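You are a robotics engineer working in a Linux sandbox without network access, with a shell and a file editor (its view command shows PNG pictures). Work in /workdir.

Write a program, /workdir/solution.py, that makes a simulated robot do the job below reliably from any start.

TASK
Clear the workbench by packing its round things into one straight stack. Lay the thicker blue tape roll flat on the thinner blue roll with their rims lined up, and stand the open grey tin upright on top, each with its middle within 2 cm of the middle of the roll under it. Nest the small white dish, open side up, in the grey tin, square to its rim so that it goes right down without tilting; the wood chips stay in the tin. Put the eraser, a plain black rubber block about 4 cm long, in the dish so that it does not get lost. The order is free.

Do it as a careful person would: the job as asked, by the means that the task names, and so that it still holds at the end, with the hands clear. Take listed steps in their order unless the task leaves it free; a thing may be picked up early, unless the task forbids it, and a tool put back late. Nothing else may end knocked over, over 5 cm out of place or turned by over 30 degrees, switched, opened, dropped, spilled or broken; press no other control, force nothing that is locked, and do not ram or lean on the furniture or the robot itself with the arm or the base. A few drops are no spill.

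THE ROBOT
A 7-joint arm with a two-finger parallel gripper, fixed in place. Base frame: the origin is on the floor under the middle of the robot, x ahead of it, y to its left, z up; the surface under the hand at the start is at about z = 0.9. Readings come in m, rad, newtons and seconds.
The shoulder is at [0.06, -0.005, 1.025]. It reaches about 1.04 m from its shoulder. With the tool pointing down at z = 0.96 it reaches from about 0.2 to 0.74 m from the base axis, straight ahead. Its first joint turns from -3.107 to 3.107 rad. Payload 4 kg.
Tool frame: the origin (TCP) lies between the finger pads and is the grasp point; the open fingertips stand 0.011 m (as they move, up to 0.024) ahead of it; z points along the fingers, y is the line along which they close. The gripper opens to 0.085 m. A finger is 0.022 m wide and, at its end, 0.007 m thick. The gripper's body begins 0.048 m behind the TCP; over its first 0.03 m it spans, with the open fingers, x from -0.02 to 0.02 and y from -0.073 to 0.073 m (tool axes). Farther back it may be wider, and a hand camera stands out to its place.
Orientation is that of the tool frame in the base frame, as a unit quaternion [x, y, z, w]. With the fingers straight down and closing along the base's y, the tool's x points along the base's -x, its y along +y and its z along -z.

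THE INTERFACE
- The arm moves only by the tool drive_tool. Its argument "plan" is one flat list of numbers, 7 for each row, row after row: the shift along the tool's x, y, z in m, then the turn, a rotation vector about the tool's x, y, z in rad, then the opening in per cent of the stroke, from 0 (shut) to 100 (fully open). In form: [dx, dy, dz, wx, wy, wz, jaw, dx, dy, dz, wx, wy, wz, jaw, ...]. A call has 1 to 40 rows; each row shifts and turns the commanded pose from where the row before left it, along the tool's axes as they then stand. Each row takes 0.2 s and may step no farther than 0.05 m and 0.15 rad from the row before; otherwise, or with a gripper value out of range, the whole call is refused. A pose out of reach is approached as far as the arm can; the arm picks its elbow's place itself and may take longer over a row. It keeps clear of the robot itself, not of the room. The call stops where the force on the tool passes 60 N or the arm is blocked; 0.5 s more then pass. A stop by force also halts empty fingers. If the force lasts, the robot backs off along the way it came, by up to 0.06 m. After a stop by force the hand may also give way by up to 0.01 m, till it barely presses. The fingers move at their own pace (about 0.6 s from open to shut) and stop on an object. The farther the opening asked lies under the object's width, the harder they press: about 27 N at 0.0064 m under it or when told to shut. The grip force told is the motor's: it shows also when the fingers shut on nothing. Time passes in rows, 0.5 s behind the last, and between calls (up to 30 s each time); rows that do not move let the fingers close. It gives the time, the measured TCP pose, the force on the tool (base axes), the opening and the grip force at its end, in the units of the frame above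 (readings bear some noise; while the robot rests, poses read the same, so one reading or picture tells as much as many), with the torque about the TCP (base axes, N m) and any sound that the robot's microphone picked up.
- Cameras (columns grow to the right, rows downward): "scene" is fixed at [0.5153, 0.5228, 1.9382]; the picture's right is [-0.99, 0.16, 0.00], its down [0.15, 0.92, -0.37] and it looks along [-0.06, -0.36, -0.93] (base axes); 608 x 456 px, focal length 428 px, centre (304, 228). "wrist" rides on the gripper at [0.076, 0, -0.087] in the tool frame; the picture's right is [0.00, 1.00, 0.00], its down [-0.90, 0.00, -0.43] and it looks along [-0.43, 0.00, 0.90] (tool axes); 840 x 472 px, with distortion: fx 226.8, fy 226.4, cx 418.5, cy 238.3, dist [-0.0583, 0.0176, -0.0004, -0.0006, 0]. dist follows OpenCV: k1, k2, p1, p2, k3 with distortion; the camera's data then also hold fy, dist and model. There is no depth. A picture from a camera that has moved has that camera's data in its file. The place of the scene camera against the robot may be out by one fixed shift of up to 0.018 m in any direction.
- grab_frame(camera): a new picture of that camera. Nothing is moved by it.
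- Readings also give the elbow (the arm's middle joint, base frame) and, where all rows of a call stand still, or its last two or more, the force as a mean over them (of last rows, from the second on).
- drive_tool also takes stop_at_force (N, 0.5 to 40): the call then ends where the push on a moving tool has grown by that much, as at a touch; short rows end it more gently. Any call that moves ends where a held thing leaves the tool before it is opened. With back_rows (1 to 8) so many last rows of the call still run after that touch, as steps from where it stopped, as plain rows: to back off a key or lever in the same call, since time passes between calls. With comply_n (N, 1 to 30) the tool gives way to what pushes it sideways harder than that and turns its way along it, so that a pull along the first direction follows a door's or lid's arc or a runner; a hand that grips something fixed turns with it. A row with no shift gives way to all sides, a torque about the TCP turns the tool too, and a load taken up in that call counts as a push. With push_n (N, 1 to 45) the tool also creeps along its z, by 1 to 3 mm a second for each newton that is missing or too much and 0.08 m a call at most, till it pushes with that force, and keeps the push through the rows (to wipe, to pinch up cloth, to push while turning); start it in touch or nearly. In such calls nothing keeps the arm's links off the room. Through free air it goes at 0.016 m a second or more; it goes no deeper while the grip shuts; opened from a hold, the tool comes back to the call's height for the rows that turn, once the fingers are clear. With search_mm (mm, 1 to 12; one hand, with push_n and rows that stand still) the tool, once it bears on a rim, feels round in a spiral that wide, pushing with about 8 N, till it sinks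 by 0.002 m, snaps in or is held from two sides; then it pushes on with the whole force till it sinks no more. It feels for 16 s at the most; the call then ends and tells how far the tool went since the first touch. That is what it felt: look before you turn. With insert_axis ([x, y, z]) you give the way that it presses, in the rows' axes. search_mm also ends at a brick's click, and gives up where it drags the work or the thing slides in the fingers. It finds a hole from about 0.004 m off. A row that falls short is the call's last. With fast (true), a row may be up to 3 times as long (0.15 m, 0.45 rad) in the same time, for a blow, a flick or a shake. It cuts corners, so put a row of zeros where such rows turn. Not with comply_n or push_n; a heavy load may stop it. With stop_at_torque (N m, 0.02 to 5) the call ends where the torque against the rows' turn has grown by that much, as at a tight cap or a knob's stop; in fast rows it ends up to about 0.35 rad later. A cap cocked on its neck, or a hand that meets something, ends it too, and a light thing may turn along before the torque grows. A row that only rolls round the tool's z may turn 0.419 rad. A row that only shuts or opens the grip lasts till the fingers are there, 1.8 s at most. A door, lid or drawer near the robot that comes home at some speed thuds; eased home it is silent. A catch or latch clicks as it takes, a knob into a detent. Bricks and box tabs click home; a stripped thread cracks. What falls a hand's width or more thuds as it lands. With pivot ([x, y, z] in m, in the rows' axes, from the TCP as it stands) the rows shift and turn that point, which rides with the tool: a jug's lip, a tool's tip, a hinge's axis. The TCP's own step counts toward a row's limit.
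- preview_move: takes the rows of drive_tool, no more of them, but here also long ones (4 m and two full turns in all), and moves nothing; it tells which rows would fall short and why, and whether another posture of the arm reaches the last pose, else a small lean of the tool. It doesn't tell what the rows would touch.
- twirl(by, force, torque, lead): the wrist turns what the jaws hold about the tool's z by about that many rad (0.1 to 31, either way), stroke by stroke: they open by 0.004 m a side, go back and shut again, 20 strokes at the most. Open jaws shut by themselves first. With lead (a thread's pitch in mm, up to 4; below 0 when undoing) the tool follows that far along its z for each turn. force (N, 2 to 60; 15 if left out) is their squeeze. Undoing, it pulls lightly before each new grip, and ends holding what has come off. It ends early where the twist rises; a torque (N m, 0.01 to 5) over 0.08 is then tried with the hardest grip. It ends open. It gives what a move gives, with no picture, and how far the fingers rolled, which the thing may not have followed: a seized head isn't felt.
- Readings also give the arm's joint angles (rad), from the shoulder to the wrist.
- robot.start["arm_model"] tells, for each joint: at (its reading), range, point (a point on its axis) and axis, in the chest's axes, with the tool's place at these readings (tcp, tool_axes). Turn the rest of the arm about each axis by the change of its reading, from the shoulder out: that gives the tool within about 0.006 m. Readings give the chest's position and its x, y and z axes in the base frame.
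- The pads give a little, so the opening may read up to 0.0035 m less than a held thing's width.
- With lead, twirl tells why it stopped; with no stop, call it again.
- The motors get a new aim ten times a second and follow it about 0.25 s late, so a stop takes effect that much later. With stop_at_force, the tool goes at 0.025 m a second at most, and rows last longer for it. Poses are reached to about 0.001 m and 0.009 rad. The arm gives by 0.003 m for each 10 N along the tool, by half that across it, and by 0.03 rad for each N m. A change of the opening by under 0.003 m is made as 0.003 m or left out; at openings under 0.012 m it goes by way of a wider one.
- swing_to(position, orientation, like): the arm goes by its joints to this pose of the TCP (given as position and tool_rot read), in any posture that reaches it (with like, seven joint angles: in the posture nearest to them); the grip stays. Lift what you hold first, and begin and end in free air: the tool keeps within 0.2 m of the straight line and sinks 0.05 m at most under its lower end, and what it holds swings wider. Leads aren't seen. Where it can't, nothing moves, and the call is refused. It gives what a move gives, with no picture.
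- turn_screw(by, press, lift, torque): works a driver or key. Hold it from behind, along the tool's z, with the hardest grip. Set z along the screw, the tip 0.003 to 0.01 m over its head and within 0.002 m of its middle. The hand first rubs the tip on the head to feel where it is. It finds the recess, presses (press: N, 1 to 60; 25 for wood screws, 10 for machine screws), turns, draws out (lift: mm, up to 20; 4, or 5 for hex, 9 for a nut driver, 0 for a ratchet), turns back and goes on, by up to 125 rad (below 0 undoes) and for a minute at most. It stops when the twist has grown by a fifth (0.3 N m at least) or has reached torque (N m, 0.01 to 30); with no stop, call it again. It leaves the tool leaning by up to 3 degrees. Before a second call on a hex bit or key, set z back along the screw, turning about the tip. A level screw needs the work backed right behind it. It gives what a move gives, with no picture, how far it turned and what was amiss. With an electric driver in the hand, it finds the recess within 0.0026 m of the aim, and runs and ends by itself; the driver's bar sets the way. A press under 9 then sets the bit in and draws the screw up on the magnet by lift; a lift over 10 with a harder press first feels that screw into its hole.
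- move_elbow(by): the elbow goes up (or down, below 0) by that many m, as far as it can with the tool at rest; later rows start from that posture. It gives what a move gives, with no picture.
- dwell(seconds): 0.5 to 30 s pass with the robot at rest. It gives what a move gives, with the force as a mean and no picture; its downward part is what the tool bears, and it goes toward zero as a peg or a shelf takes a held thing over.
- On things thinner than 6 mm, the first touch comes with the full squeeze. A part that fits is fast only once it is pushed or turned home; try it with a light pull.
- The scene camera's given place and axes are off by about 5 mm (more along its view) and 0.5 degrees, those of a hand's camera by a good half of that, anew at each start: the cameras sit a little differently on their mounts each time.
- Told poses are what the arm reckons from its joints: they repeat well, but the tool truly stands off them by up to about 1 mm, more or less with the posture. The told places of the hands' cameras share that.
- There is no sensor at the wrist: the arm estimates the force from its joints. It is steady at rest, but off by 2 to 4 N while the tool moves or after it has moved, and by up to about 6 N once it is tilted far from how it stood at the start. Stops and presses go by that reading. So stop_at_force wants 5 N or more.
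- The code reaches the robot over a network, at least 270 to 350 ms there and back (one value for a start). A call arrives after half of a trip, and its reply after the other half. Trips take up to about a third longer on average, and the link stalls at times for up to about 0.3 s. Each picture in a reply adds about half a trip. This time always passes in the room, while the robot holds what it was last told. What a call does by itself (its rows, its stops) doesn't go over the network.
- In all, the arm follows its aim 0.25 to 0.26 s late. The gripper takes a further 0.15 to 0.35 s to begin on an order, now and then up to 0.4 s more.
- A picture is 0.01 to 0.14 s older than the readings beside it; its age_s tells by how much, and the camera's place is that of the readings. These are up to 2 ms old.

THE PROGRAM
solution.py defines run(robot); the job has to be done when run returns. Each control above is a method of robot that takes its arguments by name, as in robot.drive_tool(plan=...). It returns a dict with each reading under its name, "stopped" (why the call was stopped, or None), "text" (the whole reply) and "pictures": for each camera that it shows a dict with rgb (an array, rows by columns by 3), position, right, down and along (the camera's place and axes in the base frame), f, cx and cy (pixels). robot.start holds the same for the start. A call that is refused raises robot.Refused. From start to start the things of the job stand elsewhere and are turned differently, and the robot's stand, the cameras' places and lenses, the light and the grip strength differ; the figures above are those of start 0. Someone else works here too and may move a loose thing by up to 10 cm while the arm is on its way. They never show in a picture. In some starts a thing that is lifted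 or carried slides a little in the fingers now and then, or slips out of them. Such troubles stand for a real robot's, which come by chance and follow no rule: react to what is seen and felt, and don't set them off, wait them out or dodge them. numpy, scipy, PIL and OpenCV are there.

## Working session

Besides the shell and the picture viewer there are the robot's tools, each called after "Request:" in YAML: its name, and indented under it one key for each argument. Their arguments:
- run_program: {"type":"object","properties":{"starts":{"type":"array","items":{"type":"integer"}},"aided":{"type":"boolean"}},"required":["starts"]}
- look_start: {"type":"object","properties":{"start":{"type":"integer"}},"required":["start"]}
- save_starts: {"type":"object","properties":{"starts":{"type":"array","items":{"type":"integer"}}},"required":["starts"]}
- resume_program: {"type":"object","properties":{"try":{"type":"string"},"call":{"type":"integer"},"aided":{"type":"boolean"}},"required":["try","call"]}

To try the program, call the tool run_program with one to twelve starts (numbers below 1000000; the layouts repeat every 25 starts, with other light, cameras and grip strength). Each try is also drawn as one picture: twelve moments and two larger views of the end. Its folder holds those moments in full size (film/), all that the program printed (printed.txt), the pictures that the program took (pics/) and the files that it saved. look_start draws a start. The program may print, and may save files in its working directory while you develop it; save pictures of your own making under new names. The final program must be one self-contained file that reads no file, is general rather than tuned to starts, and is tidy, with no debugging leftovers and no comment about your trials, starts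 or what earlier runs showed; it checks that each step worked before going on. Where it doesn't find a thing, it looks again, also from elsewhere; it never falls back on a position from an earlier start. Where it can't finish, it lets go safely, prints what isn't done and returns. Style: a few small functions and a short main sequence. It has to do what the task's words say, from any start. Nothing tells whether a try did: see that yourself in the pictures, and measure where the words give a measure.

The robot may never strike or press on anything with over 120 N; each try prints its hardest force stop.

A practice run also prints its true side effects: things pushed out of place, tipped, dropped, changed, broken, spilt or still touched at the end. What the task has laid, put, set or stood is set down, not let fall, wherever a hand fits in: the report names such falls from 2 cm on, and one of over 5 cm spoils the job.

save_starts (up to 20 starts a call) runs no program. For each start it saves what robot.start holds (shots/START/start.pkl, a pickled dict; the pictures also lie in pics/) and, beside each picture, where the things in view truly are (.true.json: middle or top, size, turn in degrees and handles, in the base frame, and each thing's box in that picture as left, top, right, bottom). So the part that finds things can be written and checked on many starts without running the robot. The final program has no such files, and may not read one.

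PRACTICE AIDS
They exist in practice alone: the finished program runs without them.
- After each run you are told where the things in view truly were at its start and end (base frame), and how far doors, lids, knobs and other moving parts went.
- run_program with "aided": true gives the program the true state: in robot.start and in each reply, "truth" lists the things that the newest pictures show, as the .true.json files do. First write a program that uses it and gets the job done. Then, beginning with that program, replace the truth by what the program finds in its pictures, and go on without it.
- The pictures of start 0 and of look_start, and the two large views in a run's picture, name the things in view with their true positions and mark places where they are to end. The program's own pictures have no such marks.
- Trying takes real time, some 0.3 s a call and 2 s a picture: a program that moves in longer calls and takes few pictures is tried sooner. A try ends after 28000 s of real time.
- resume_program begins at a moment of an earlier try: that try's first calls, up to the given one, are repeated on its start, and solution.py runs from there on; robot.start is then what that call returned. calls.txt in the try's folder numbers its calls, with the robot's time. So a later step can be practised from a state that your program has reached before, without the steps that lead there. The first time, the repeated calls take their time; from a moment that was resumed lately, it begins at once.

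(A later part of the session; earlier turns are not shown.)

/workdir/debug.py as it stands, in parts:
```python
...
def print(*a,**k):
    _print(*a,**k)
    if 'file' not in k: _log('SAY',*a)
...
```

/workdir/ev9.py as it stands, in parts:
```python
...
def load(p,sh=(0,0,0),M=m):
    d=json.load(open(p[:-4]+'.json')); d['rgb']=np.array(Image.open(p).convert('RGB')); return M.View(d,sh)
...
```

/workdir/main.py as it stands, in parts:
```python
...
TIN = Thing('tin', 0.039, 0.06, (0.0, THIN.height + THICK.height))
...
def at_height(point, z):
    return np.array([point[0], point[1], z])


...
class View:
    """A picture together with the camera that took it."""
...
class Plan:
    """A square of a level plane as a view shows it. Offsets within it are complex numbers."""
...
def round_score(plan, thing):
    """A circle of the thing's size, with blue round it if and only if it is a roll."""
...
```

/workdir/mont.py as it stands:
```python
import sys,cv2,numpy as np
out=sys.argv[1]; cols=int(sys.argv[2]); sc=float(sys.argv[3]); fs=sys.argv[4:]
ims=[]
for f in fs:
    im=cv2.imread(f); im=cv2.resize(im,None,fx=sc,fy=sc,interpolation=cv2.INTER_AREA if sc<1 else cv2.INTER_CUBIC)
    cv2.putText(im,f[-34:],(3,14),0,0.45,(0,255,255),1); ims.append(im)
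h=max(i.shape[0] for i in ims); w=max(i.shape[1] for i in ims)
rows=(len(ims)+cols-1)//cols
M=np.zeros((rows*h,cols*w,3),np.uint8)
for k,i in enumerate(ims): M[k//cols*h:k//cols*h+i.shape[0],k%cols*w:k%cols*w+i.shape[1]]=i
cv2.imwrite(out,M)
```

Request:
run_program:
  starts: [1082,1163,590,824]
  aided: true

```text
start 1082: the program ran to its end; ended at 556 s after 279 calls; force stops 0; side effects: none; picture: runs/050_start1082/film.png
truly, at the start (base frame, m): blue masking tape roll middle [0.48, 0.37, 0.971], turned -45.0 degrees; masking tape middle [0.691, 0.308, 0.912], turned -52.0 degrees; scrap tin middle [0.794, 0.082, 0.93], turned -115.0 degrees; white oil dish middle [0.585, -0.007, 0.918], turned -112.0 degrees; black eraser middle [0.303, 0.592, 0.914], turned -39.0 degrees; mahogany offcut middle [0.228, 0.282, 0.933], turned -90.0 degrees; loose ebony fretboard middle [0.268, 0.483, 0.912], turned -132.0 degrees; guitar neck middle [0.04, 0.516, 0.976], turned 63.0 degrees; green bench mat middle [0.247, 0.483, 0.901], turned -45.0 degrees; spiral notepad middle [0.336, 0.429, 0.905], turned -111.0 degrees; inner handscrew handle middle [0.38, 0.39, 0.927], turned to -0.0 degrees (shut 0.0, open 360.0); small glue bottle middle [0.246, 0.52, 0.911], turned -133.0 degrees; blue pencil middle [0.381, 0.32, 0.906], turned -117.0 degrees; wooden handscrew clamp middle [0.438, 0.387, 0.925], turned -108.0 degrees; fret spacing card middle [0.425, 0.211, 0.902], turned -107.0 degrees; try square middle [0.338, 0.562, 0.911], turned -28.0 degrees
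truly, at the end (base frame, m): blue masking tape roll middle [0.693, 0.31, 0.949], turned -60.0 degrees; masking tape middle [0.691, 0.308, 0.912], turned -52.0 degrees; scrap tin middle [0.695, 0.305, 1.003], turned -100.0 degrees; white oil dish middle [0.586, -0.007, 0.918], turned -110.0 degrees; black eraser middle [0.585, -0.007, 0.91], turned -177.0 degrees
truly, parts that move: inner handscrew handle turns from 0 (shut) to 360 (open) degrees: -0 at the start, -0 to -0 on the way, 0 at the end; outer handscrew handle turns from 0 (shut) to 360 (open) degrees: -0 at the start, -0 to -0 on the way, -0 at the end; handscrew jaw turns from -12 (shut) to 38 (open) degrees: -0 at the start, -0 to -0 on the way, -0 at the end; blue bar clamp handle turns from 0 (shut) to 360 (open) degrees: -0 at the start, -0 to -0 on the way, -0 at the end; blue bar clamp jaw slides from 0 (shut) to 420 (open) mm: 0 at the start, 0 to 0 on the way, 0 at the end; blue bar clamp pad slides from 0 (shut) to 25 (open) mm: -0 at the start, -0 to -0 on the way, -0 at the end
Setback: the tin slipped and left the dish in the fingers
Setback: cannot find the thick roll
Setback: cannot find the thick roll
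Setback: cannot find the thick roll
Setback: cannot find the thick roll
Setback: cannot find the thick roll
Setback: cannot find the thick roll
Not done or not confirmed: thick roll to thin roll, eraser to dish, dish to tin, tin to thick roll.

start 1163: the program ran to its end; ended at 512 s after 258 calls; force stops 0; side effects: none; picture: runs/050_start1163/film.png
truly, at the start (base frame, m): blue masking tape roll middle [0.516, 0.405, 0.971], turned -45.0 degrees; masking tape middle [0.827, 0.179, 0.912], turned 92.0 degrees; scrap tin middle [0.798, 0.014, 0.93], turned -134.0 degrees; white oil dish middle [0.56, 0.064, 0.918], turned -27.0 degrees; black eraser middle [0.338, 0.627, 0.914], turned -39.0 degrees; fret spacing card middle [0.46, 0.246, 0.902], turned -107.0 degrees; mahogany offcut middle [0.263, 0.317, 0.933], turned -90.0 degrees; blue pencil middle [0.416, 0.356, 0.906], turned -117.0 degrees; inner handscrew handle middle [0.416, 0.425, 0.927], turned to -0.0 degrees (shut 0.0, open 360.0); wooden handscrew clamp middle [0.473, 0.422, 0.925], turned -108.0 degrees; outer handscrew handle middle [0.588, 0.369, 0.926], turned to -0.0 degrees (shut 0.0, open 360.0); handscrew jaw middle [0.525, 0.421, 0.925], turned to -0.0 degrees (shut -12.0, open 38.0)
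truly, at the end (base frame, m): blue masking tape roll middle [0.829, 0.18, 0.949], turned -71.0 degrees; masking tape middle [0.827, 0.178, 0.912], turned 92.0 degrees; scrap tin middle [0.831, 0.175, 1.003], turned -121.0 degrees; white oil dish middle [0.56, 0.065, 0.918], turned -20.0 degrees; black eraser middle [0.558, 0.066, 0.91], turned -166.0 degrees
truly, parts that move: inner handscrew handle turns from 0 (shut) to 360 (open) degrees: -0 at the start, -0 to -0 on the way, 0 at the end; outer handscrew handle turns from 0 (shut) to 360 (open) degrees: -0 at the start, -0 to -0 on the way, -0 at the end; handscrew jaw turns from -12 (shut) to 38 (open) degrees: -0 at the start, -0 to -0 on the way, -0 at the end
Setback: the tin slipped and left the dish in the fingers
Setback: cannot find the thick roll
Setback: cannot find the thick roll
Setback: cannot find the thick roll
Setback: cannot find the thick roll
Setback: cannot find the thick roll
Setback: cannot find the thick roll
Not done or not confirmed: thick roll to thin roll, eraser to dish, dish to tin, tin to thick roll.

start 590: the program ran to its end; ended at 662 s after 333 calls; force stops 1, the hardest at 69 N; side effects: blue tape doesn't lie flat; picture: runs/050_start590/film.png
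truly, at the start (base frame, m): blue masking tape roll middle [0.445, 0.405, 0.971], turned -45.0 degrees; masking tape middle [0.682, 0.098, 0.912], turned 50.0 degrees; scrap tin middle [0.517, 0.015, 0.93], turned -174.0 degrees; white oil dish middle [0.458, 0.124, 0.918], turned -143.0 degrees; black eraser middle [0.268, 0.627, 0.914], turned -39.0 degrees; inner handscrew handle middle [0.345, 0.425, 0.927], turned to -0.0 degrees (shut 0.0, open 360.0); blue pencil middle [0.346, 0.356, 0.906], turned -117.0 degrees; wooden handscrew clamp middle [0.402, 0.422, 0.925], turned -108.0 degrees; mahogany offcut middle [0.193, 0.317, 0.933], turned -90.0 degrees; fret spacing card middle [0.389, 0.246, 0.902], turned -107.0 degrees; handscrew jaw middle [0.455, 0.421, 0.925], turned to -0.0 degrees (shut -12.0, open 38.0); outer handscrew handle middle [0.518, 0.369, 0.926], turned to -0.0 degrees (shut 0.0, open 360.0); spiral notepad middle [0.301, 0.464, 0.905], turned -111.0 degrees; loose ebony fretboard middle [0.233, 0.518, 0.912], turned -132.0 degrees; green bench mat middle [0.212, 0.519, 0.901], turned -45.0 degrees; small glue bottle middle [0.211, 0.555, 0.911], turned -133.0 degrees
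truly, at the end (base frame, m): blue masking tape roll middle [0.629, 0.111, 0.946], turned -78.0 degrees; masking tape middle [0.679, 0.099, 0.912], turned 51.0 degrees; scrap tin middle [0.603, 0.117, 0.991], turned -160.0 degrees; white oil dish middle [0.437, 0.112, 0.918], turned -130.0 degrees; black eraser middle [0.438, 0.11, 0.91], turned -148.0 degrees
truly, parts that move: inner handscrew handle turns from 0 (shut) to 360 (open) degrees: -0 at the start, -0 to -0 on the way, -0 at the end; handscrew jaw turns from -12 (shut) to 38 (open) degrees: -0 at the start, -0 to -0 on the way, -0 at the end; outer handscrew handle turns from 0 (shut) to 360 (open) degrees: -0 at the start, -0 to -0 on the way, -0 at the end; blue bar clamp handle turns from 0 (shut) to 360 (open) degrees: -0 at the start, -0 to -0 on the way, -0 at the end; blue bar clamp jaw slides from 0 (shut) to 420 (open) mm: 0 at the start, 0 to 0 on the way, 0 at the end; grey bar clamp handle turns from 0 (shut) to 360 (open) degrees: 0 at the start, 0 to 0 on the way, 0 at the end; blue bar clamp pad slides from 0 (shut) to 25 (open) mm: -0 at the start, -0 to -0 on the way, -0 at the end
Setback: stopped in row 7: the force on the tool passed its limit at 69 N (the readings are from after the stop); the commanded pose is now the measured one
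Setback: cannot find the eraser
Setback: cannot find the eraser
Setback: cannot find the eraser
Setback: cannot find the eraser
Setback: cannot find the eraser
Setback: cannot find the eraser
Not done or not confirmed: eraser to tin, tin to thick roll.

start 824: the program ran to its end; ended at 539 s after 290 calls; force stops 0; side effects: none; picture: runs/050_start824/film.png
truly, at the start (base frame, m): blue masking tape roll middle [0.516, 0.405, 0.971], turned -45.0 degrees; masking tape middle [0.832, 0.273, 0.912], turned -123.0 degrees; scrap tin middle [0.729, -0.135, 0.93], turned -43.0 degrees; white oil dish middle [0.589, 0.073, 0.918], turned 68.0 degrees; black eraser middle [0.339, 0.627, 0.914], turned -39.0 degrees; fret spacing card middle [0.46, 0.246, 0.902], turned -107.0 degrees; mahogany offcut middle [0.263, 0.317, 0.933], turned -90.0 degrees
truly, at the end (base frame, m): blue masking tape roll middle [0.831, 0.27, 0.949], turned -59.0 degrees; masking tape middle [0.832, 0.273, 0.912], turned -123.0 degrees; scrap tin middle [0.833, 0.265, 1.003], turned -13.0 degrees; white oil dish middle [0.591, 0.072, 0.918], turned 68.0 degrees; black eraser middle [0.592, 0.072, 0.91], turned -172.0 degrees
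truly, parts that move: outer handscrew handle turns from 0 (shut) to 360 (open) degrees: -0 at the start, -0 to -0 on the way, 0 at the end; handscrew jaw turns from -12 (shut) to 38 (open) degrees: -0 at the start, -0 to -0 on the way, 0 at the end; inner handscrew handle turns from 0 (shut) to 360 (open) degrees: -0 at the start, -0 to -0 on the way, -0 at the end; blue bar clamp pad slides from 0 (shut) to 25 (open) mm: -0 at the start, -0 to -0 on the way, -0 at the end; blue bar clamp jaw slides from 0 (shut) to 420 (open) mm: 0 at the start, 0 to 0 on the way, 0 at the end; blue bar clamp handle turns from 0 (shut) to 360 (open) degrees: -0 at the start, -0 to -0 on the way, -0 at the end
Setback: the tin slipped and left the dish in the fingers
Setback: cannot find the thick roll
Setback: cannot find the thick roll
Setback: cannot find the thick roll
Setback: cannot find the thick roll
Setback: cannot find the thick roll
Setback: cannot find the thick roll
Not done or not confirmed: thick roll to thin roll, eraser to dish, dish to tin, tin to thick roll.
```

```bash
cd /workdir && for d in runs/050*; do echo "== $d"; grep -E "SAY|RESULT|PRESS|LOOSE dish|PICKED.* dish " $d/log.txt | cut -c1-170 | head -16; done
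```

```text
== runs/050_start1082
186.6 PICKED tool tilt 19 w 0.0736 dish [0.585, -0.007, 0.943] t0
196.2 SAY Setback: the tin slipped and left the dish in the fingers
216.3 LOOSE dish [0.586, -0.007, 0.918] t0
271.0 SAY Setback: cannot find the thick roll
328.0 SAY Setback: cannot find the thick roll
380.2 SAY Setback: cannot find the thick roll
433.4 SAY Setback: cannot find the thick roll
487.0 SAY Setback: cannot find the thick roll
549.2 SAY Setback: cannot find the thick roll
556.1 SAY Not done or not confirmed: thick roll to thin roll, eraser to dish, dish to tin, tin to thick roll.
556.1 RESULT thick roll [ 2.  2. 37.] t0 tin [ 2. -5. 54.] t0 dish [-109. -312.  -85.] t0 eraser [-1.  0. -8.] t0
== runs/050_start1163
184.7 PICKED tool tilt 33 w 0.0736 dish [0.56, 0.066, 0.939] t1
193.3 SAY Setback: the tin slipped and left the dish in the fingers
210.6 LOOSE dish [0.56, 0.065, 0.918] t0
255.0 SAY Setback: cannot find the thick roll
305.1 SAY Setback: cannot find the thick roll
356.9 SAY Setback: cannot find the thick roll
405.3 SAY Setback: cannot find the thick roll
455.5 SAY Setback: cannot find the thick roll
505.4 SAY Setback: cannot find the thick roll
512.2 SAY Not done or not confirmed: thick roll to thin roll, eraser to dish, dish to tin, tin to thick roll.
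512.2 RESULT thick roll [ 2.  2. 37.] t0 tin [ 2. -5. 54.] t0 dish [-271. -110.  -85.] t0 eraser [-2.  1. -8.] t0
== runs/050_start590
185.1 PICKED tool tilt 7 w 0.0733 dish [0.458, 0.125, 0.943] t0
195.0 SAY Setback: stopped in row 7: the force on the tool passed its limit at 69 N (the readings are from after the stop); the commanded pose is now the measured one
207.1 LOOSE dish [0.437, 0.112, 0.918] t0
277.2 SAY Setback: cannot find the eraser
350.7 SAY Setback: cannot find the eraser
426.8 SAY Setback: cannot find the eraser
503.3 SAY Setback: cannot find the eraser
576.4 SAY Setback: cannot find the eraser
654.4 SAY Setback: cannot find the eraser
661.7 SAY Not done or not confirmed: eraser to tin, tin to thick roll.
661.7 RESULT thick roll [-50.  12.  34.] t29 tin [-26.   6.  45.] t33 dish [-166.   -5.  -73.] t0 eraser [ 1. -2. -8.] t0
== runs/050_start824
194.4 PICKED tool tilt 38 w 0.0736 dish [0.589, 0.072, 0.944] t0
203.6 SAY Setback: the tin slipped and left the dish in the fingers
222.5 LOOSE dish [0.591, 0.072, 0.918] t0
275.8 SAY Setback: cannot find the thick roll
329.3 SAY Setback: cannot find the thick roll
380.0 SAY Setback: cannot find the thick roll
433.0 SAY Setback: cannot find the thick roll
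483.0 SAY Setback: cannot find the thick roll
533.2 SAY Setback: cannot find the thick roll
538.6 SAY Not done or not confirmed: thick roll to thin roll, eraser to dish, dish to tin, tin to thick roll.
538.6 RESULT thick roll [-1. -3. 37.] t0 tin [ 2. -5. 54.] t0 dish [-242. -193.  -85.] t0 eraser [ 1.  0. -8.] t0
```

```bash
cd /workdir && awk '$1>=150 && $1<=196' runs/050_start590/log.txt | grep -v "  fit" | cut -c1-175 | tail -22; grep -E "FOUND|SAY" runs/050_start590/log.txt | awk '$1>196' | head -6 | cut -c1-150
```

```text
164.4   mv 87   [0.6805 0.0931 1.0544] F [0.4, -0.9, -0.8] w 0.0851 g 0.1 held None j [ 0.3  0.9  0.7  0.6 -0.5  1.8  0.2]  
164.4 LOOSE tin [0.682, 0.094, 1.003] t0
165.9   mv 88   [0.6805 0.0924 1.0992] F [-0.9, -0.7, -1.7] w 0.0851 g 0.0 held None j [ 0.3  0.8  0.7  0.5 -0.5  1.8  0.2]  
167.1   mv 89   [0.6069 0.0859 1.1123] F [0.5, -1.7, 0.5] w 0.0851 g 0.0 held None j [ 0.4  0.7  0.7  0.8 -0.4  1.8  0.2]  
167.1 FOUND tin [0.6801 0.0959 1.033 ] err [-1.9  1.9  0. ] chips 0.24 dark 0.01 calls 3
170.0   mv 91   [0.3844 0.1001 1.0989] F [-0.6, -0.4, -0.6] w 0.0851 g 0.0 held None j [ 0.9  0.1  0.7  1.6 -0.   1.4  0.1]  
170.0 FOUND dish [0.4572 0.1246 0.937 ] err [-0.8  0.6  0.5] chips 0.00 dark 0.09 calls 2
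170.0 PICK dish
171.9   mv 93   [0.4578 0.1245 1.0995] F [0.4, 1.5, -0.6] w 0.0851 g 0.0 held None j [ 0.9  0.2  0.7  1.5 -0.1  1.4  0.2]  
180.0   mv 94 G [0.4564 0.1237 0.958 ] F [-1.1, -0.9, 2.4] w 0.0851 g 0.1 held None j [ 0.8  0.3  0.7  1.9 -0.3  0.9  0.3]  
182.2   mv 95 G [0.4567 0.1245 0.9382] F [-0.4, -2.1, 0.8] w 0.0851 g 0.0 held None j [ 0.8  0.3  0.7  1.9 -0.3  0.9  0.3]  
182.2 SETTLE -inf -
183.6   mv 96   [0.4567 0.1246 0.9384] F [0.0, -1.5, 1.8] w 0.0733 g 43.6 held None j [ 0.8  0.3  0.7  1.9 -0.3  0.9  0.3]  
185.1   mv 97   [0.4567 0.1241 0.9633] F [0.2, -2.3, -0.7] w 0.0733 g 43.9 held dish j [ 0.8  0.3  0.7  1.9 -0.3  0.9  0.3]  
185.1 PICKED tool tilt 7 w 0.0733 dish [0.458, 0.125, 0.943] t0
187.4   mv 98   [0.4561 0.1243 1.1012] F [-0.1, 0.2, -1.1] w 0.0733 g 43.6 held dish j [ 0.9  0.2  0.7  1.5 -0.1  1.4  0.1]  
189.0   mv 99   [0.5956 0.0807 1.1133] F [-0.6, -0.3, -1.2] w 0.0733 g 43.8 held dish j [ 0.5  0.5  0.7  1.1 -0.4  1.6  0.3]  
190.7   mv 101   [0.5901 0.0795 1.1003] F [-1.7, -0.7, -1.2] w 0.0733 g 44.1 held dish j [ 0.5  0.5  0.7  1.1 -0.4  1.5  0.3]  
190.7 FOUND tin [0.6836 0.0942 0.96  ] err [  1.6   0.2 -73. ] chips 0.00 dark 0.00 calls 5
192.7   mv 103   [0.6841 0.0948 1.0507] F [0.4, 0.5, 6.6] w 0.0726 g 44.0 held dish j [ 0.4  0.8  0.7  0.8 -0.5  1.6  0.2]  
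195.0   mv 104   [0.6876 0.0964 1.0497] F [-2.6, -0.6, 5.7] w 0.0726 g 44.1 held dish j [ 0.4  0.7  0.7  0.9 -0.5  1.5  0.3] stopped in row 7: the force on the tool passed its
195.0 SAY Setback: stopped in row 7: the force on the tool passed its limit at 69 N (the readings are from after the stop); the commanded pose is now the measured one
277.2 SAY Setback: cannot find the eraser
350.7 SAY Setback: cannot find the eraser
426.8 SAY Setback: cannot find the eraser
503.3 SAY Setback: cannot find the eraser
576.4 SAY Setback: cannot find the eraser
654.4 SAY Setback: cannot find the eraser
```

```bash
cd /workdir && cat > ev13.py <<'E'
import json,glob,sys,numpy as np,main as m
from PIL import Image
np.set_printoptions(precision=3,suppress=True)
fs=[]
for d in sorted(glob.glob('runs/050*')):
    P=[json.loads(l) for l in open(d+'/pics.jsonl')]
    F=sorted(glob.glob(d+'/pics/*.png'),key=lambda f:int(f.split('/')[-1].split('_')[0]))
    F=F[len(F)-len(P):] if len(F)>len(P) else F
    for p,f in zip(P,F):
        if p['held']=='dish' and p['cam']=='wrist':
            j=json.load(open(f[:-4]+'.json')); j['rgb']=np.array(Image.open(f).convert('RGB')); v=m.View(j,p['shift'])
            t=np.array(p['truth']['tin']['centre'])+[0,0,.03]
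            out=[]
            for rest in m.TIN.rests:
                pl=m.Plan(v,m.at_height(t,0.96+rest),0.15,0.0015); s=m.round_score(pl,m.TIN); k=np.unravel_index(s.argmax(),s.shape)
                out.append('%.2f %s'%(s.max(),pl.grid[k]-t))
            print(d[5:],f.split('/')[-1],*out); fs.append(f)
open('v/l.txt','w').write(' '.join(fs))
E
python3 ev13.py; python3 mont.py v/m.png 3 0.5 $(cat v/l.txt)
```

```text
050_start1082 123_wrist.png 0.84 [ 0.006  0.002 -0.073] 0.80 [0. 0. 0.]
050_start1163 117_wrist.png 0.63 [ 0.006  0.003 -0.073] 0.83 [0.    0.002 0.   ]
050_start590 123_wrist.png 0.97 [ 0.002  0.    -0.073] 0.94 [ 0.    -0.001  0.   ]
050_start590 126_wrist.png 0.96 [ 0.002  0.    -0.073] 0.92 [ 0.    -0.001  0.   ]
050_start824 128_wrist.png 0.69 [ 0.009  0.003 -0.073] 0.79 [0.002 0.    0.   ]
```

View /workdir/v/m.png

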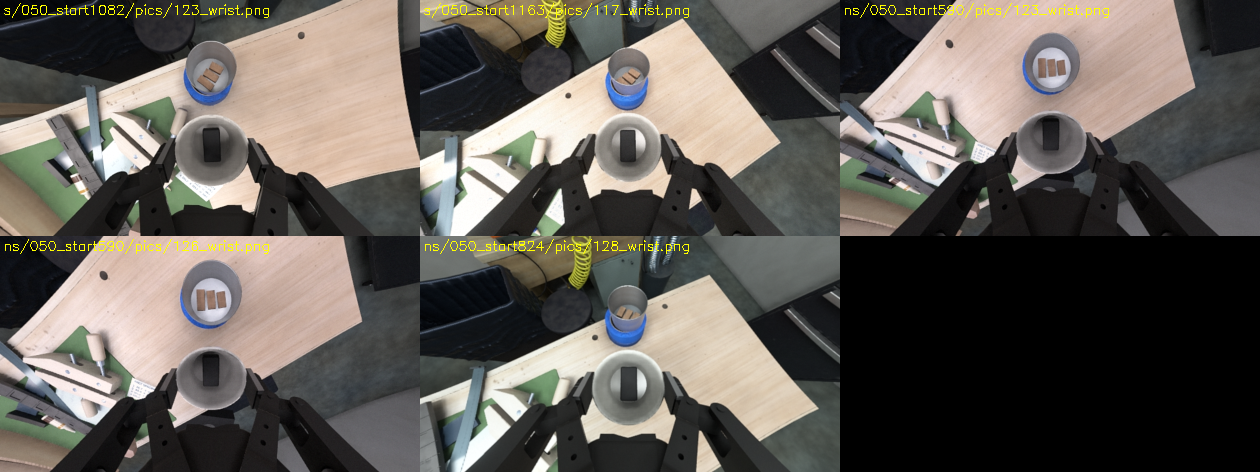

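```bash
cd /workdir && wc -l main.py main_v4.py && cat main.py | sed -n 1,380p
```

```text
  695 main.py
  676 main_v4.py
 1371 total
"""Stack the tape rolls and the tin, with the dish in the tin and the eraser in the dish."""
from collections import namedtuple
from contextlib import suppress
from itertools import product

import cv2
import numpy as np
from scipy.ndimage import maximum_filter
from scipy.optimize import least_squares
from scipy.spatial import ConvexHull
from scipy.spatial.transform import Rotation

UP = np.array([0.0, 0.0, 1.0])
SHOULDER = np.array([0.06, -0.005, 1.025])
CAMERA = np.array([0.076, 0.0, -0.087])  # the wrist camera, in tool axes
HAND_LENGTH = 0.31  # wrist to TCP
ARM_LENGTH = 0.715  # shoulder to wrist, with the elbow still a little bent
OPEN = 0.085
FINGER_WIDTH = 0.022
TABLE = 0.9
TRAVEL = TABLE + 0.14  # TCP height at which hand and load pass over the bench
TOUCH, PRESS = 6, 15  # N
MAX_ATTEMPTS, MAX_VAIN_SEARCHES = 15, 6

# radius: of the circle that shows best from above (on a roll, where tape meets core)
# rests: heights over the table at which the thing's foot is looked for
Thing = namedtuple('Thing', 'name radius height rests')
THIN = Thing('thin roll', 0.0415, 0.025, (0.0,))
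THICK = Thing('thick roll', 0.0391, 0.048, (0.0, 0.012, 0.024, 0.036, 0.048, 0.06))
TIN = Thing('tin', 0.039, 0.06, (0.0, THIN.height + THICK.height))
DISH = Thing('dish', 0.0371, 0.037, (0.0,))
ERASER = Thing('eraser', None, 0.012, (0.0, 0.012))
FALLEN = Thing('fallen dish', None, 0.03, (0.0,))  # on its side; the height is that of its middle
ERASER_FACES = (0.04, 0.019), (0.04, 0.012), (0.02, 0.012)
DISH_FOOT = 0.0257  # radius
ROLLS = THIN, THICK
STEPS = (THICK, THIN), (ERASER, DISH), (DISH, TIN), (TIN, THICK)

# approach, width, release: openings before, during and after the hold
# aside, depth: where the pads meet the thing, from the middle of its top
# bite: how far the fingertips reach past that point
# sink: how far the foot goes below the top of what receives it
# leeway: how much too early it may touch there, for having shifted in the fingers
Grip = namedtuple('Grip', 'approach width release aside depth bite sink leeway')
GRIPS = {
    THICK: Grip(0.045, 0.017, 0.04, 0.0432, 0.012, 0.016, 0.0, 0.018),
    TIN: Grip(OPEN, 0.079, OPEN, 0.0, 0.012, 0.013, 0.0, 0.009),
    DISH: Grip(OPEN, 0.073, OPEN, 0.0, 0.001, 0.014, 0.022, 0.009),
    ERASER: Grip(0.034, 0.019, 0.025, 0.0, 0.006, 0.004, 0.031, 0.015),
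}

Sighting = namedtuple('Sighting', 'top yaw view')
Load = namedtuple('Load', 'thing width foot origin')  # foot: in tool axes; origin: the pose of the grip


class Setback(Exception):
    """A step went wrong; the bench has to be looked at anew."""


# ---------------------------------------------------------------- geometry

def apart(a, b):
    return np.hypot(*(a - b)[:2])


def at_height(point, z):
    return np.array([point[0], point[1], z])


def bearing(point):
    return np.arctan2(point[1] - SHOULDER[1], point[0] - SHOULDER[0])


def polar(angle, distance, z):
    return at_height(SHOULDER + distance * np.array([np.cos(angle), np.sin(angle), 0.0]), z)


def turn(rotation_vector):
    return Rotation.from_rotvec(rotation_vector).as_matrix()


def turn_between(first, second):
    """The rotation vector, in the first axes, that leads to the second."""
    return Rotation.from_matrix(first.T @ second).as_rotvec()


def hand_axes(point, tilt=0.0, roll=0.0):
    """Fingers down and leaning away from the robot; unrolled, the camera is on the far side."""
    return Rotation.from_euler('ZYX', [bearing(point), -tilt, np.pi]).as_matrix() @ turn(roll * UP)


def reachable(position, axes):
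    return np.linalg.norm(position - HAND_LENGTH * axes[:, 2] - SHOULDER) < ARM_LENGTH


def least_tilt(works, start=0.0):
    for tilt in np.arange(start, 1.1, 0.02):
        if works(tilt):
            return tilt
    raise Setback('out of reach')


def fingertip(opening):
    """How far the fingertips stand ahead of the TCP."""
    return np.sqrt(0.0571 ** 2 - (opening / 2 - 0.0055) ** 2) - 0.0325


# ---------------------------------------------------------------- pictures

class View:
    """A picture together with the camera that took it."""

    def __init__(self, picture, shift=(0.0, 0.0, 0.0)):
        self.picture = picture
        self.rgb = cv2.GaussianBlur(np.asarray(picture['rgb'], np.float32), (0, 0), 0.6)
        self.axes = np.array([picture[key] for key in ('right', 'down', 'along')]).T
        self.eye = np.array(picture['position']) + self.axes @ shift
        self.white = np.percentile(self.rgb, 90)

    def colours(self, grid):
        """The colours at a grid of points in the base frame; NaN outside the picture."""
        pic, rays = self.picture, (grid - self.eye) @ self.axes
        x, y = np.moveaxis(rays[..., :2] / np.maximum(rays[..., 2:], 0.01), -1, 0)
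        k1, k2, p1, p2 = pic.get('dist', [0] * 4)[:4]
        rr = x * x + y * y
        gain = 1 + k1 * rr + k2 * rr * rr
        u = (x * gain + 2 * p1 * x * y + p2 * (rr + 2 * x * x)) * pic['f'] + pic['cx']
        v = (y * gain + 2 * p2 * x * y + p1 * (rr + 2 * y * y)) * pic.get('fy', pic['f']) + pic['cy']
        return cv2.remap(self.rgb, u.astype(np.float32), v.astype(np.float32), cv2.INTER_LINEAR,
                         borderValue=(np.nan,) * 3)

    def onto_level(self, points, z):
        """Slide points along their lines of sight to a height."""
        rays = points - self.eye
        return self.eye + rays * (z - self.eye[2]) / rays[..., 2:]


def blueness(rgb):
    return np.nan_to_num((rgb[..., 2] - rgb[..., 0]) / (rgb[..., 2] + rgb[..., 0] + 20))


def flat(offsets):
    """Complex offsets as level vectors."""
    return np.dstack([offsets.real, offsets.imag, 0 * offsets.real])


class Plan:
    """A square of a level plane as a view shows it. Offsets within it are complex numbers."""

    def __init__(self, view, centre, half, cell):
        ticks = np.arange(-half, half + cell / 2, cell)
        self.view, self.centre, self.cell = view, centre, cell
        self.offsets = ticks + 1j * ticks[:, None]
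        self.grid = centre + flat(self.offsets)
        rgb = view.colours(self.grid)
        self.light = np.nan_to_num(rgb.mean(2) / view.white)
        self.glow = np.nan_to_num(rgb.max(2) / view.white)  # of the strongest colour
        self.blue = blueness(rgb)
        dy, dx = np.gradient(cv2.GaussianBlur(np.log(rgb + 15), (0, 0), 0.7), axis=(0, 1))
        slope = np.nan_to_num(dx + 1j * dy)
        slope = 3 * slope - 2 * slope.mean(2, keepdims=True)  # hue counts more than shade
        self.edges = (slope ** 2).sum(2) / ((abs(slope) ** 2).sum(2) + 0.0012)

    def mean(self, image, offsets, weights=1):
        """For each cell, the mean of an image at these offsets from it."""
        rows, cols = np.round(np.array([offsets.imag, offsets.real]) / self.cell).astype(int)
        size, pad = len(image), abs(np.r_[rows, cols]).max()
        image = np.pad(image, pad)
        terms = np.broadcast(rows + pad, cols + pad, np.complex64(weights))
        return sum(w * image[r:r + size, c:c + size] for r, c, w in terms).real / len(offsets)

    def outline(self, offsets, normals):
        """For each cell, how well edges follow this closed outline round it (1 at best)."""
        sides = [self.mean(self.edges, o, n.conj() ** 2)
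                 for o, n in zip(np.split(offsets, 4), np.split(normals, 4))]
        return (np.mean(sides, 0) + np.min(sides, 0)) / 2


def ring(count=48):
    return np.exp(2j * np.pi * (np.arange(count) + 0.5) / count)


def round_score(plan, thing):
    """A circle of the thing's size, with blue round it if and only if it is a roll."""
    core, inner, fringe, outer = (plan.mean(plan.blue, size * thing.radius * ring(16))
                                  for size in (0.45, 0.82, 1.17, 1.5))
    if thing in ROLLS:
        coloured = fringe - inner > 0.2
    else:
        coloured = np.max([inner, fringe, outer], 0) - core < 0.27
    return plan.outline(thing.radius * ring(), ring()) * coloured


def eraser_score(plan, yaw):
    """An evenly black rectangle like a face of the eraser, on the bench, which is lighter than the floor."""
    normals, spin = np.repeat([1, 1j, -1, -1j], 8), np.exp(1j * yaw)
    square = normals * (1 + 1j * np.tile(np.linspace(-0.8, 0.8, 8), 4))
    scores = []
    for length, width in ERASER_FACES if plan.cell < 0.002 else ERASER_FACES[:1]:
        offsets = (square.real * length + 1j * square.imag * width) / 2 * spin
        glow, power = (plan.mean(plan.glow ** n, 0.65 * offsets[::2]) for n in (1, 2))
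        pale, mottled = glow / 0.3, np.sqrt(abs(power - glow ** 2)) / (20 * plan.cell)
        scores.append(plan.outline(offsets, normals * spin) / np.maximum(np.maximum(pale ** 2, mottled), 1))
    on_bench = np.minimum(plan.mean(np.minimum(plan.light, 0.5), 0.06 * ring(12)) / 0.4, 1)
    return np.max(scores, 0) * on_bench ** 2


def fallen_score(plan, yaw):
    """The outline of the dish on its side, mouth towards yaw: all of it, or its upturned half."""
    rims = np.r_[flat(DISH.radius * ring())[0] + DISH.height * UP, flat(DISH_FOOT * ring())[0]]
    lying = Rotation.from_euler('ZY', [yaw, np.arctan2(DISH.height, DISH.radius - DISH_FOOT)])
    scores = []
    for part in (rims, rims[rims[:, 0] < 0]):
        points = plan.centre + lying.apply(part - rims.mean(0))
        points = plan.view.onto_level(points, plan.centre[2]) - plan.centre
        corners = points[ConvexHull(points[:, :2]).vertices] @ [1, 1j, 0]
        way = abs(corners - np.roll(corners, 1)).cumsum()
        offsets = np.interp(np.arange(48) / 48 * way[-1], way, corners, period=way[-1])
        normals = 1j * np.exp(1j * np.angle(np.roll(offsets, 1) - np.roll(offsets, -1)))
        scores.append(plan.outline(offsets, normals) * plan.mean(plan.light > 0.42, 0.6 * offsets[::4]))
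    return np.maximum(*scores)


def turned_scores(plan, thing, step):
    """For a thing that is not round: yaws so many degrees apart, and the scores at each."""
    score, span = (eraser_score, 180) if thing is ERASER else (fallen_score, 360)
    yaws = np.radians(range(0, span, step))
    return yaws, np.array([score(plan, yaw) for yaw in yaws])


def spots(views, thing, centre, half, cell, least):
    """The places in these views that look like the thing's top, best first."""
    found = []
    for view, rest in product(views, thing.rests):
        plan = Plan(view, at_height(centre, TABLE + rest + thing.height), half, cell)
        score = round_score(plan, thing) if thing.radius else turned_scores(plan, thing, 10)[1].max(0)
        peaks = (score == maximum_filter(score, int(0.03 / cell))) & (score > least)
        found += zip(score[peaks], plan.grid[peaks])
    best = []
    for _, spot in sorted(found, key=lambda item: -item[0]):
        ahead = abs(bearing(spot)) < 2.0 and 0.25 < apart(spot, SHOULDER) < 0.95
        if ahead and all(apart(spot, other) > 0.04 for other in best):
            best.append(spot)
    return best


def edge_points(view, thing, top, reach):
    """The strongest edge on each spoke of the thing's circle, within reach of it."""
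    grid = top + flat((thing.radius + np.arange(-reach, reach, 0.0002)) * ring(120)[:, None])
    slope = np.nan_to_num(np.gradient(view.colours(grid), axis=1))
    if thing in ROLLS:
        strength = slope[..., 2] - slope[..., 0]
    else:
        strength = np.linalg.norm(3 * slope - 2 * slope.mean(2, keepdims=True), axis=2)
    best = strength.argmax(1)
    clear = (best > 0) & (best < grid.shape[1] - 1) & (strength.max(1) > 0.4)
    return grid[np.arange(len(grid)), best][clear]


def fit_rim(view, thing, top):
    """Fit the thing's circle to a view: its middle, and the share of it that fits."""
    def misfit(shift):
        middle = top + shift
        return np.linalg.norm(view.onto_level(points, middle[2]) - middle, axis=1) - thing.radius

    shift = np.zeros(3)
    for reach in (0.012 if thing in ROLLS else 0.005, 0.004, 0.002, 0.0012):
        points = edge_points(view, thing, top + shift, reach)
        shift = least_squares(lambda x: np.r_[misfit(x), 0.05 * x], shift, loss='cauchy',
                              f_scale=0.0005, x_scale=0.001).x
    return top + shift, np.sum(abs(misfit(shift)) < 0.0007) / 120


def measure_turned(view, thing, spot):
    plan, folds = Plan(view, spot, 0.07, 0.001), 2 if thing is ERASER else 1
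    yaws, scores = turned_scores(plan, thing, 3)
    scores *= abs(plan.offsets) < 0.005
    k, row, col = np.nonzero(scores >= 0.9 * scores.max())
    yaw = np.angle(np.exp(1j * folds * yaws[k]).sum()) / folds
    return Sighting(plan.grid[row, col].mean(0), yaw, view) if scores.max() > 0.55 else None


def measure(view, thing, spot):
    """Confirm a spot in a close view and place it exactly; None if it is something else."""
    if not thing.radius:
        return measure_turned(view, thing, spot)
    top, share = fit_rim(view, thing, spot)
    if thing in ROLLS:  # at a height where it cannot lie, it is the other roll
        sighting = Sighting(top, 0.0, view)
        fits = -0.006 < top[2] - TABLE - thing.height < max(thing.rests) + 0.006
    else:
        sighting = Sighting(view.onto_level(top, spot[2]), 0.0, view)
        fits = abs(top[2] - spot[2]) < 0.018 and (spot[2] > TABLE + 0.1 or not ringed_in_blue(sighting))
    return sighting if share > 0.55 and fits and not (thing is DISH and shows_chips(sighting)) else None


def ringed_in_blue(sighting):
    spokes = sighting.top + flat(np.arange(0.02, 0.08, 0.002) * ring(24)[:, None])
    bluest = blueness(sighting.view.colours(spokes)).max(1)
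    return np.mean(bluest > np.median(inside(sighting)[1]) + 0.25) > 0.6


def inside(sighting):
    """Lightness and blueness of what lies within the rim of the dish or the tin."""
    plan = Plan(sighting.view, sighting.top, 0.03, 0.001)
    disc = abs(plan.offsets) < 0.03
    return plan.light[disc], plan.blue[disc]


def shows_chips(sighting):
    light, blue = inside(sighting)
    return np.mean((blue < np.median(blue) - 0.1) & (light > 0.45 * np.median(light))) > 0.06


def shows_eraser(sighting):
    light, _ = inside(sighting)
    return np.mean(light < 0.45 * np.median(light)) > 0.04


# ---------------------------------------------------------------- the arm

class Arm:
    """Moves the tool in base coordinates and keeps track of what it holds."""

    def __init__(self, robot):
        self.robot, self.opening, self.load = robot, OPEN, None
        self.camera_shift, self.dish_load, self.tin_lifted = np.zeros(3), None, False
        self.take_pose(robot.start)

    def take_pose(self, reply):
        self.position = np.array(reply['position'])
        self.axes = Rotation.from_quat(reply['tool_rot']).as_matrix()
        self.width = reply['gripper_width']

    @property
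    def clearance(self):
        """The TCP height that is safe now: out of the hand, a lifted tin may be on the stack."""
        holds_tin = self.load is not None and self.load.thing is TIN
        return TRAVEL + TIN.height if self.tin_lifted and not holds_tin else TRAVEL

    def keeps_level(self):
        return self.load is not None and self.load.thing is not ERASER

    def unfold(self):
        """Swing into the plain elbow-up posture, in which no joint is near its end."""
        for aside, distance in ((0.0, 0.35), (0.0, 0.45), (0.5, 0.35), (-0.5, 0.35)):
            position = polar(bearing(self.position) + aside, distance, TABLE + 0.35)
            with suppress(self.robot.Refused):
                self.take_pose(self.robot.swing_to(
                    position=position.tolist(),
                    orientation=Rotation.from_matrix(hand_axes(position)).as_quat().tolist(),
                    like=[bearing(position), 0.0, 0.0, 1.5, 0.0, 1.6, 0.0]))
                return

    def rows(self, position, axes, step):
        """A plan that goes round the robot's axis, so it neither cuts in nor winds the wrist."""
        ends = np.array([[bearing(p), apart(p, SHOULDER), p[2]] for p in (self.position, position)])
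        swing, outward, rise = ends[1] - ends[0]
        twist = turn_between(turn(swing * UP) @ self.axes, axes)
        length = np.linalg.norm([swing * ends[:, 1].max(), outward, rise])
        count = int(min(40, 1 + max(length / step, (abs(swing) + np.linalg.norm(twist)) / 0.14)))
        plan, here, facing = [], self.position, self.axes
        for part in np.arange(1, count + 1) / count:
            there = polar(*(ends[0] + part * (ends[1] - ends[0])))
            turned = turn(part * swing * UP) @ self.axes @ turn(part * twist)
            plan += [*facing.T @ (there - here), *turn_between(facing, turned), 100 * (self.opening / OPEN)]
            here, facing = there, turned
        return [float(value) for value in plan]

    def check_load(self):
        """Notice a slip. When the tin slips, the fingers may close on the dish in it instead."""
        thing = self.load.thing
        if thing is TIN and self.dish_load and abs(self.width - GRIPS[DISH].width) < 0.0025:
            self.load = self.dish_load._replace(width=self.width)
            raise Setback('the tin slipped and left the dish in the fingers')
        if abs(self.width - self.load.width) > 0.005:
            self.load = None
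            raise Setback(f'the {thing.name} slipped out of the fingers')

    def drive(self, plan, guard):
```

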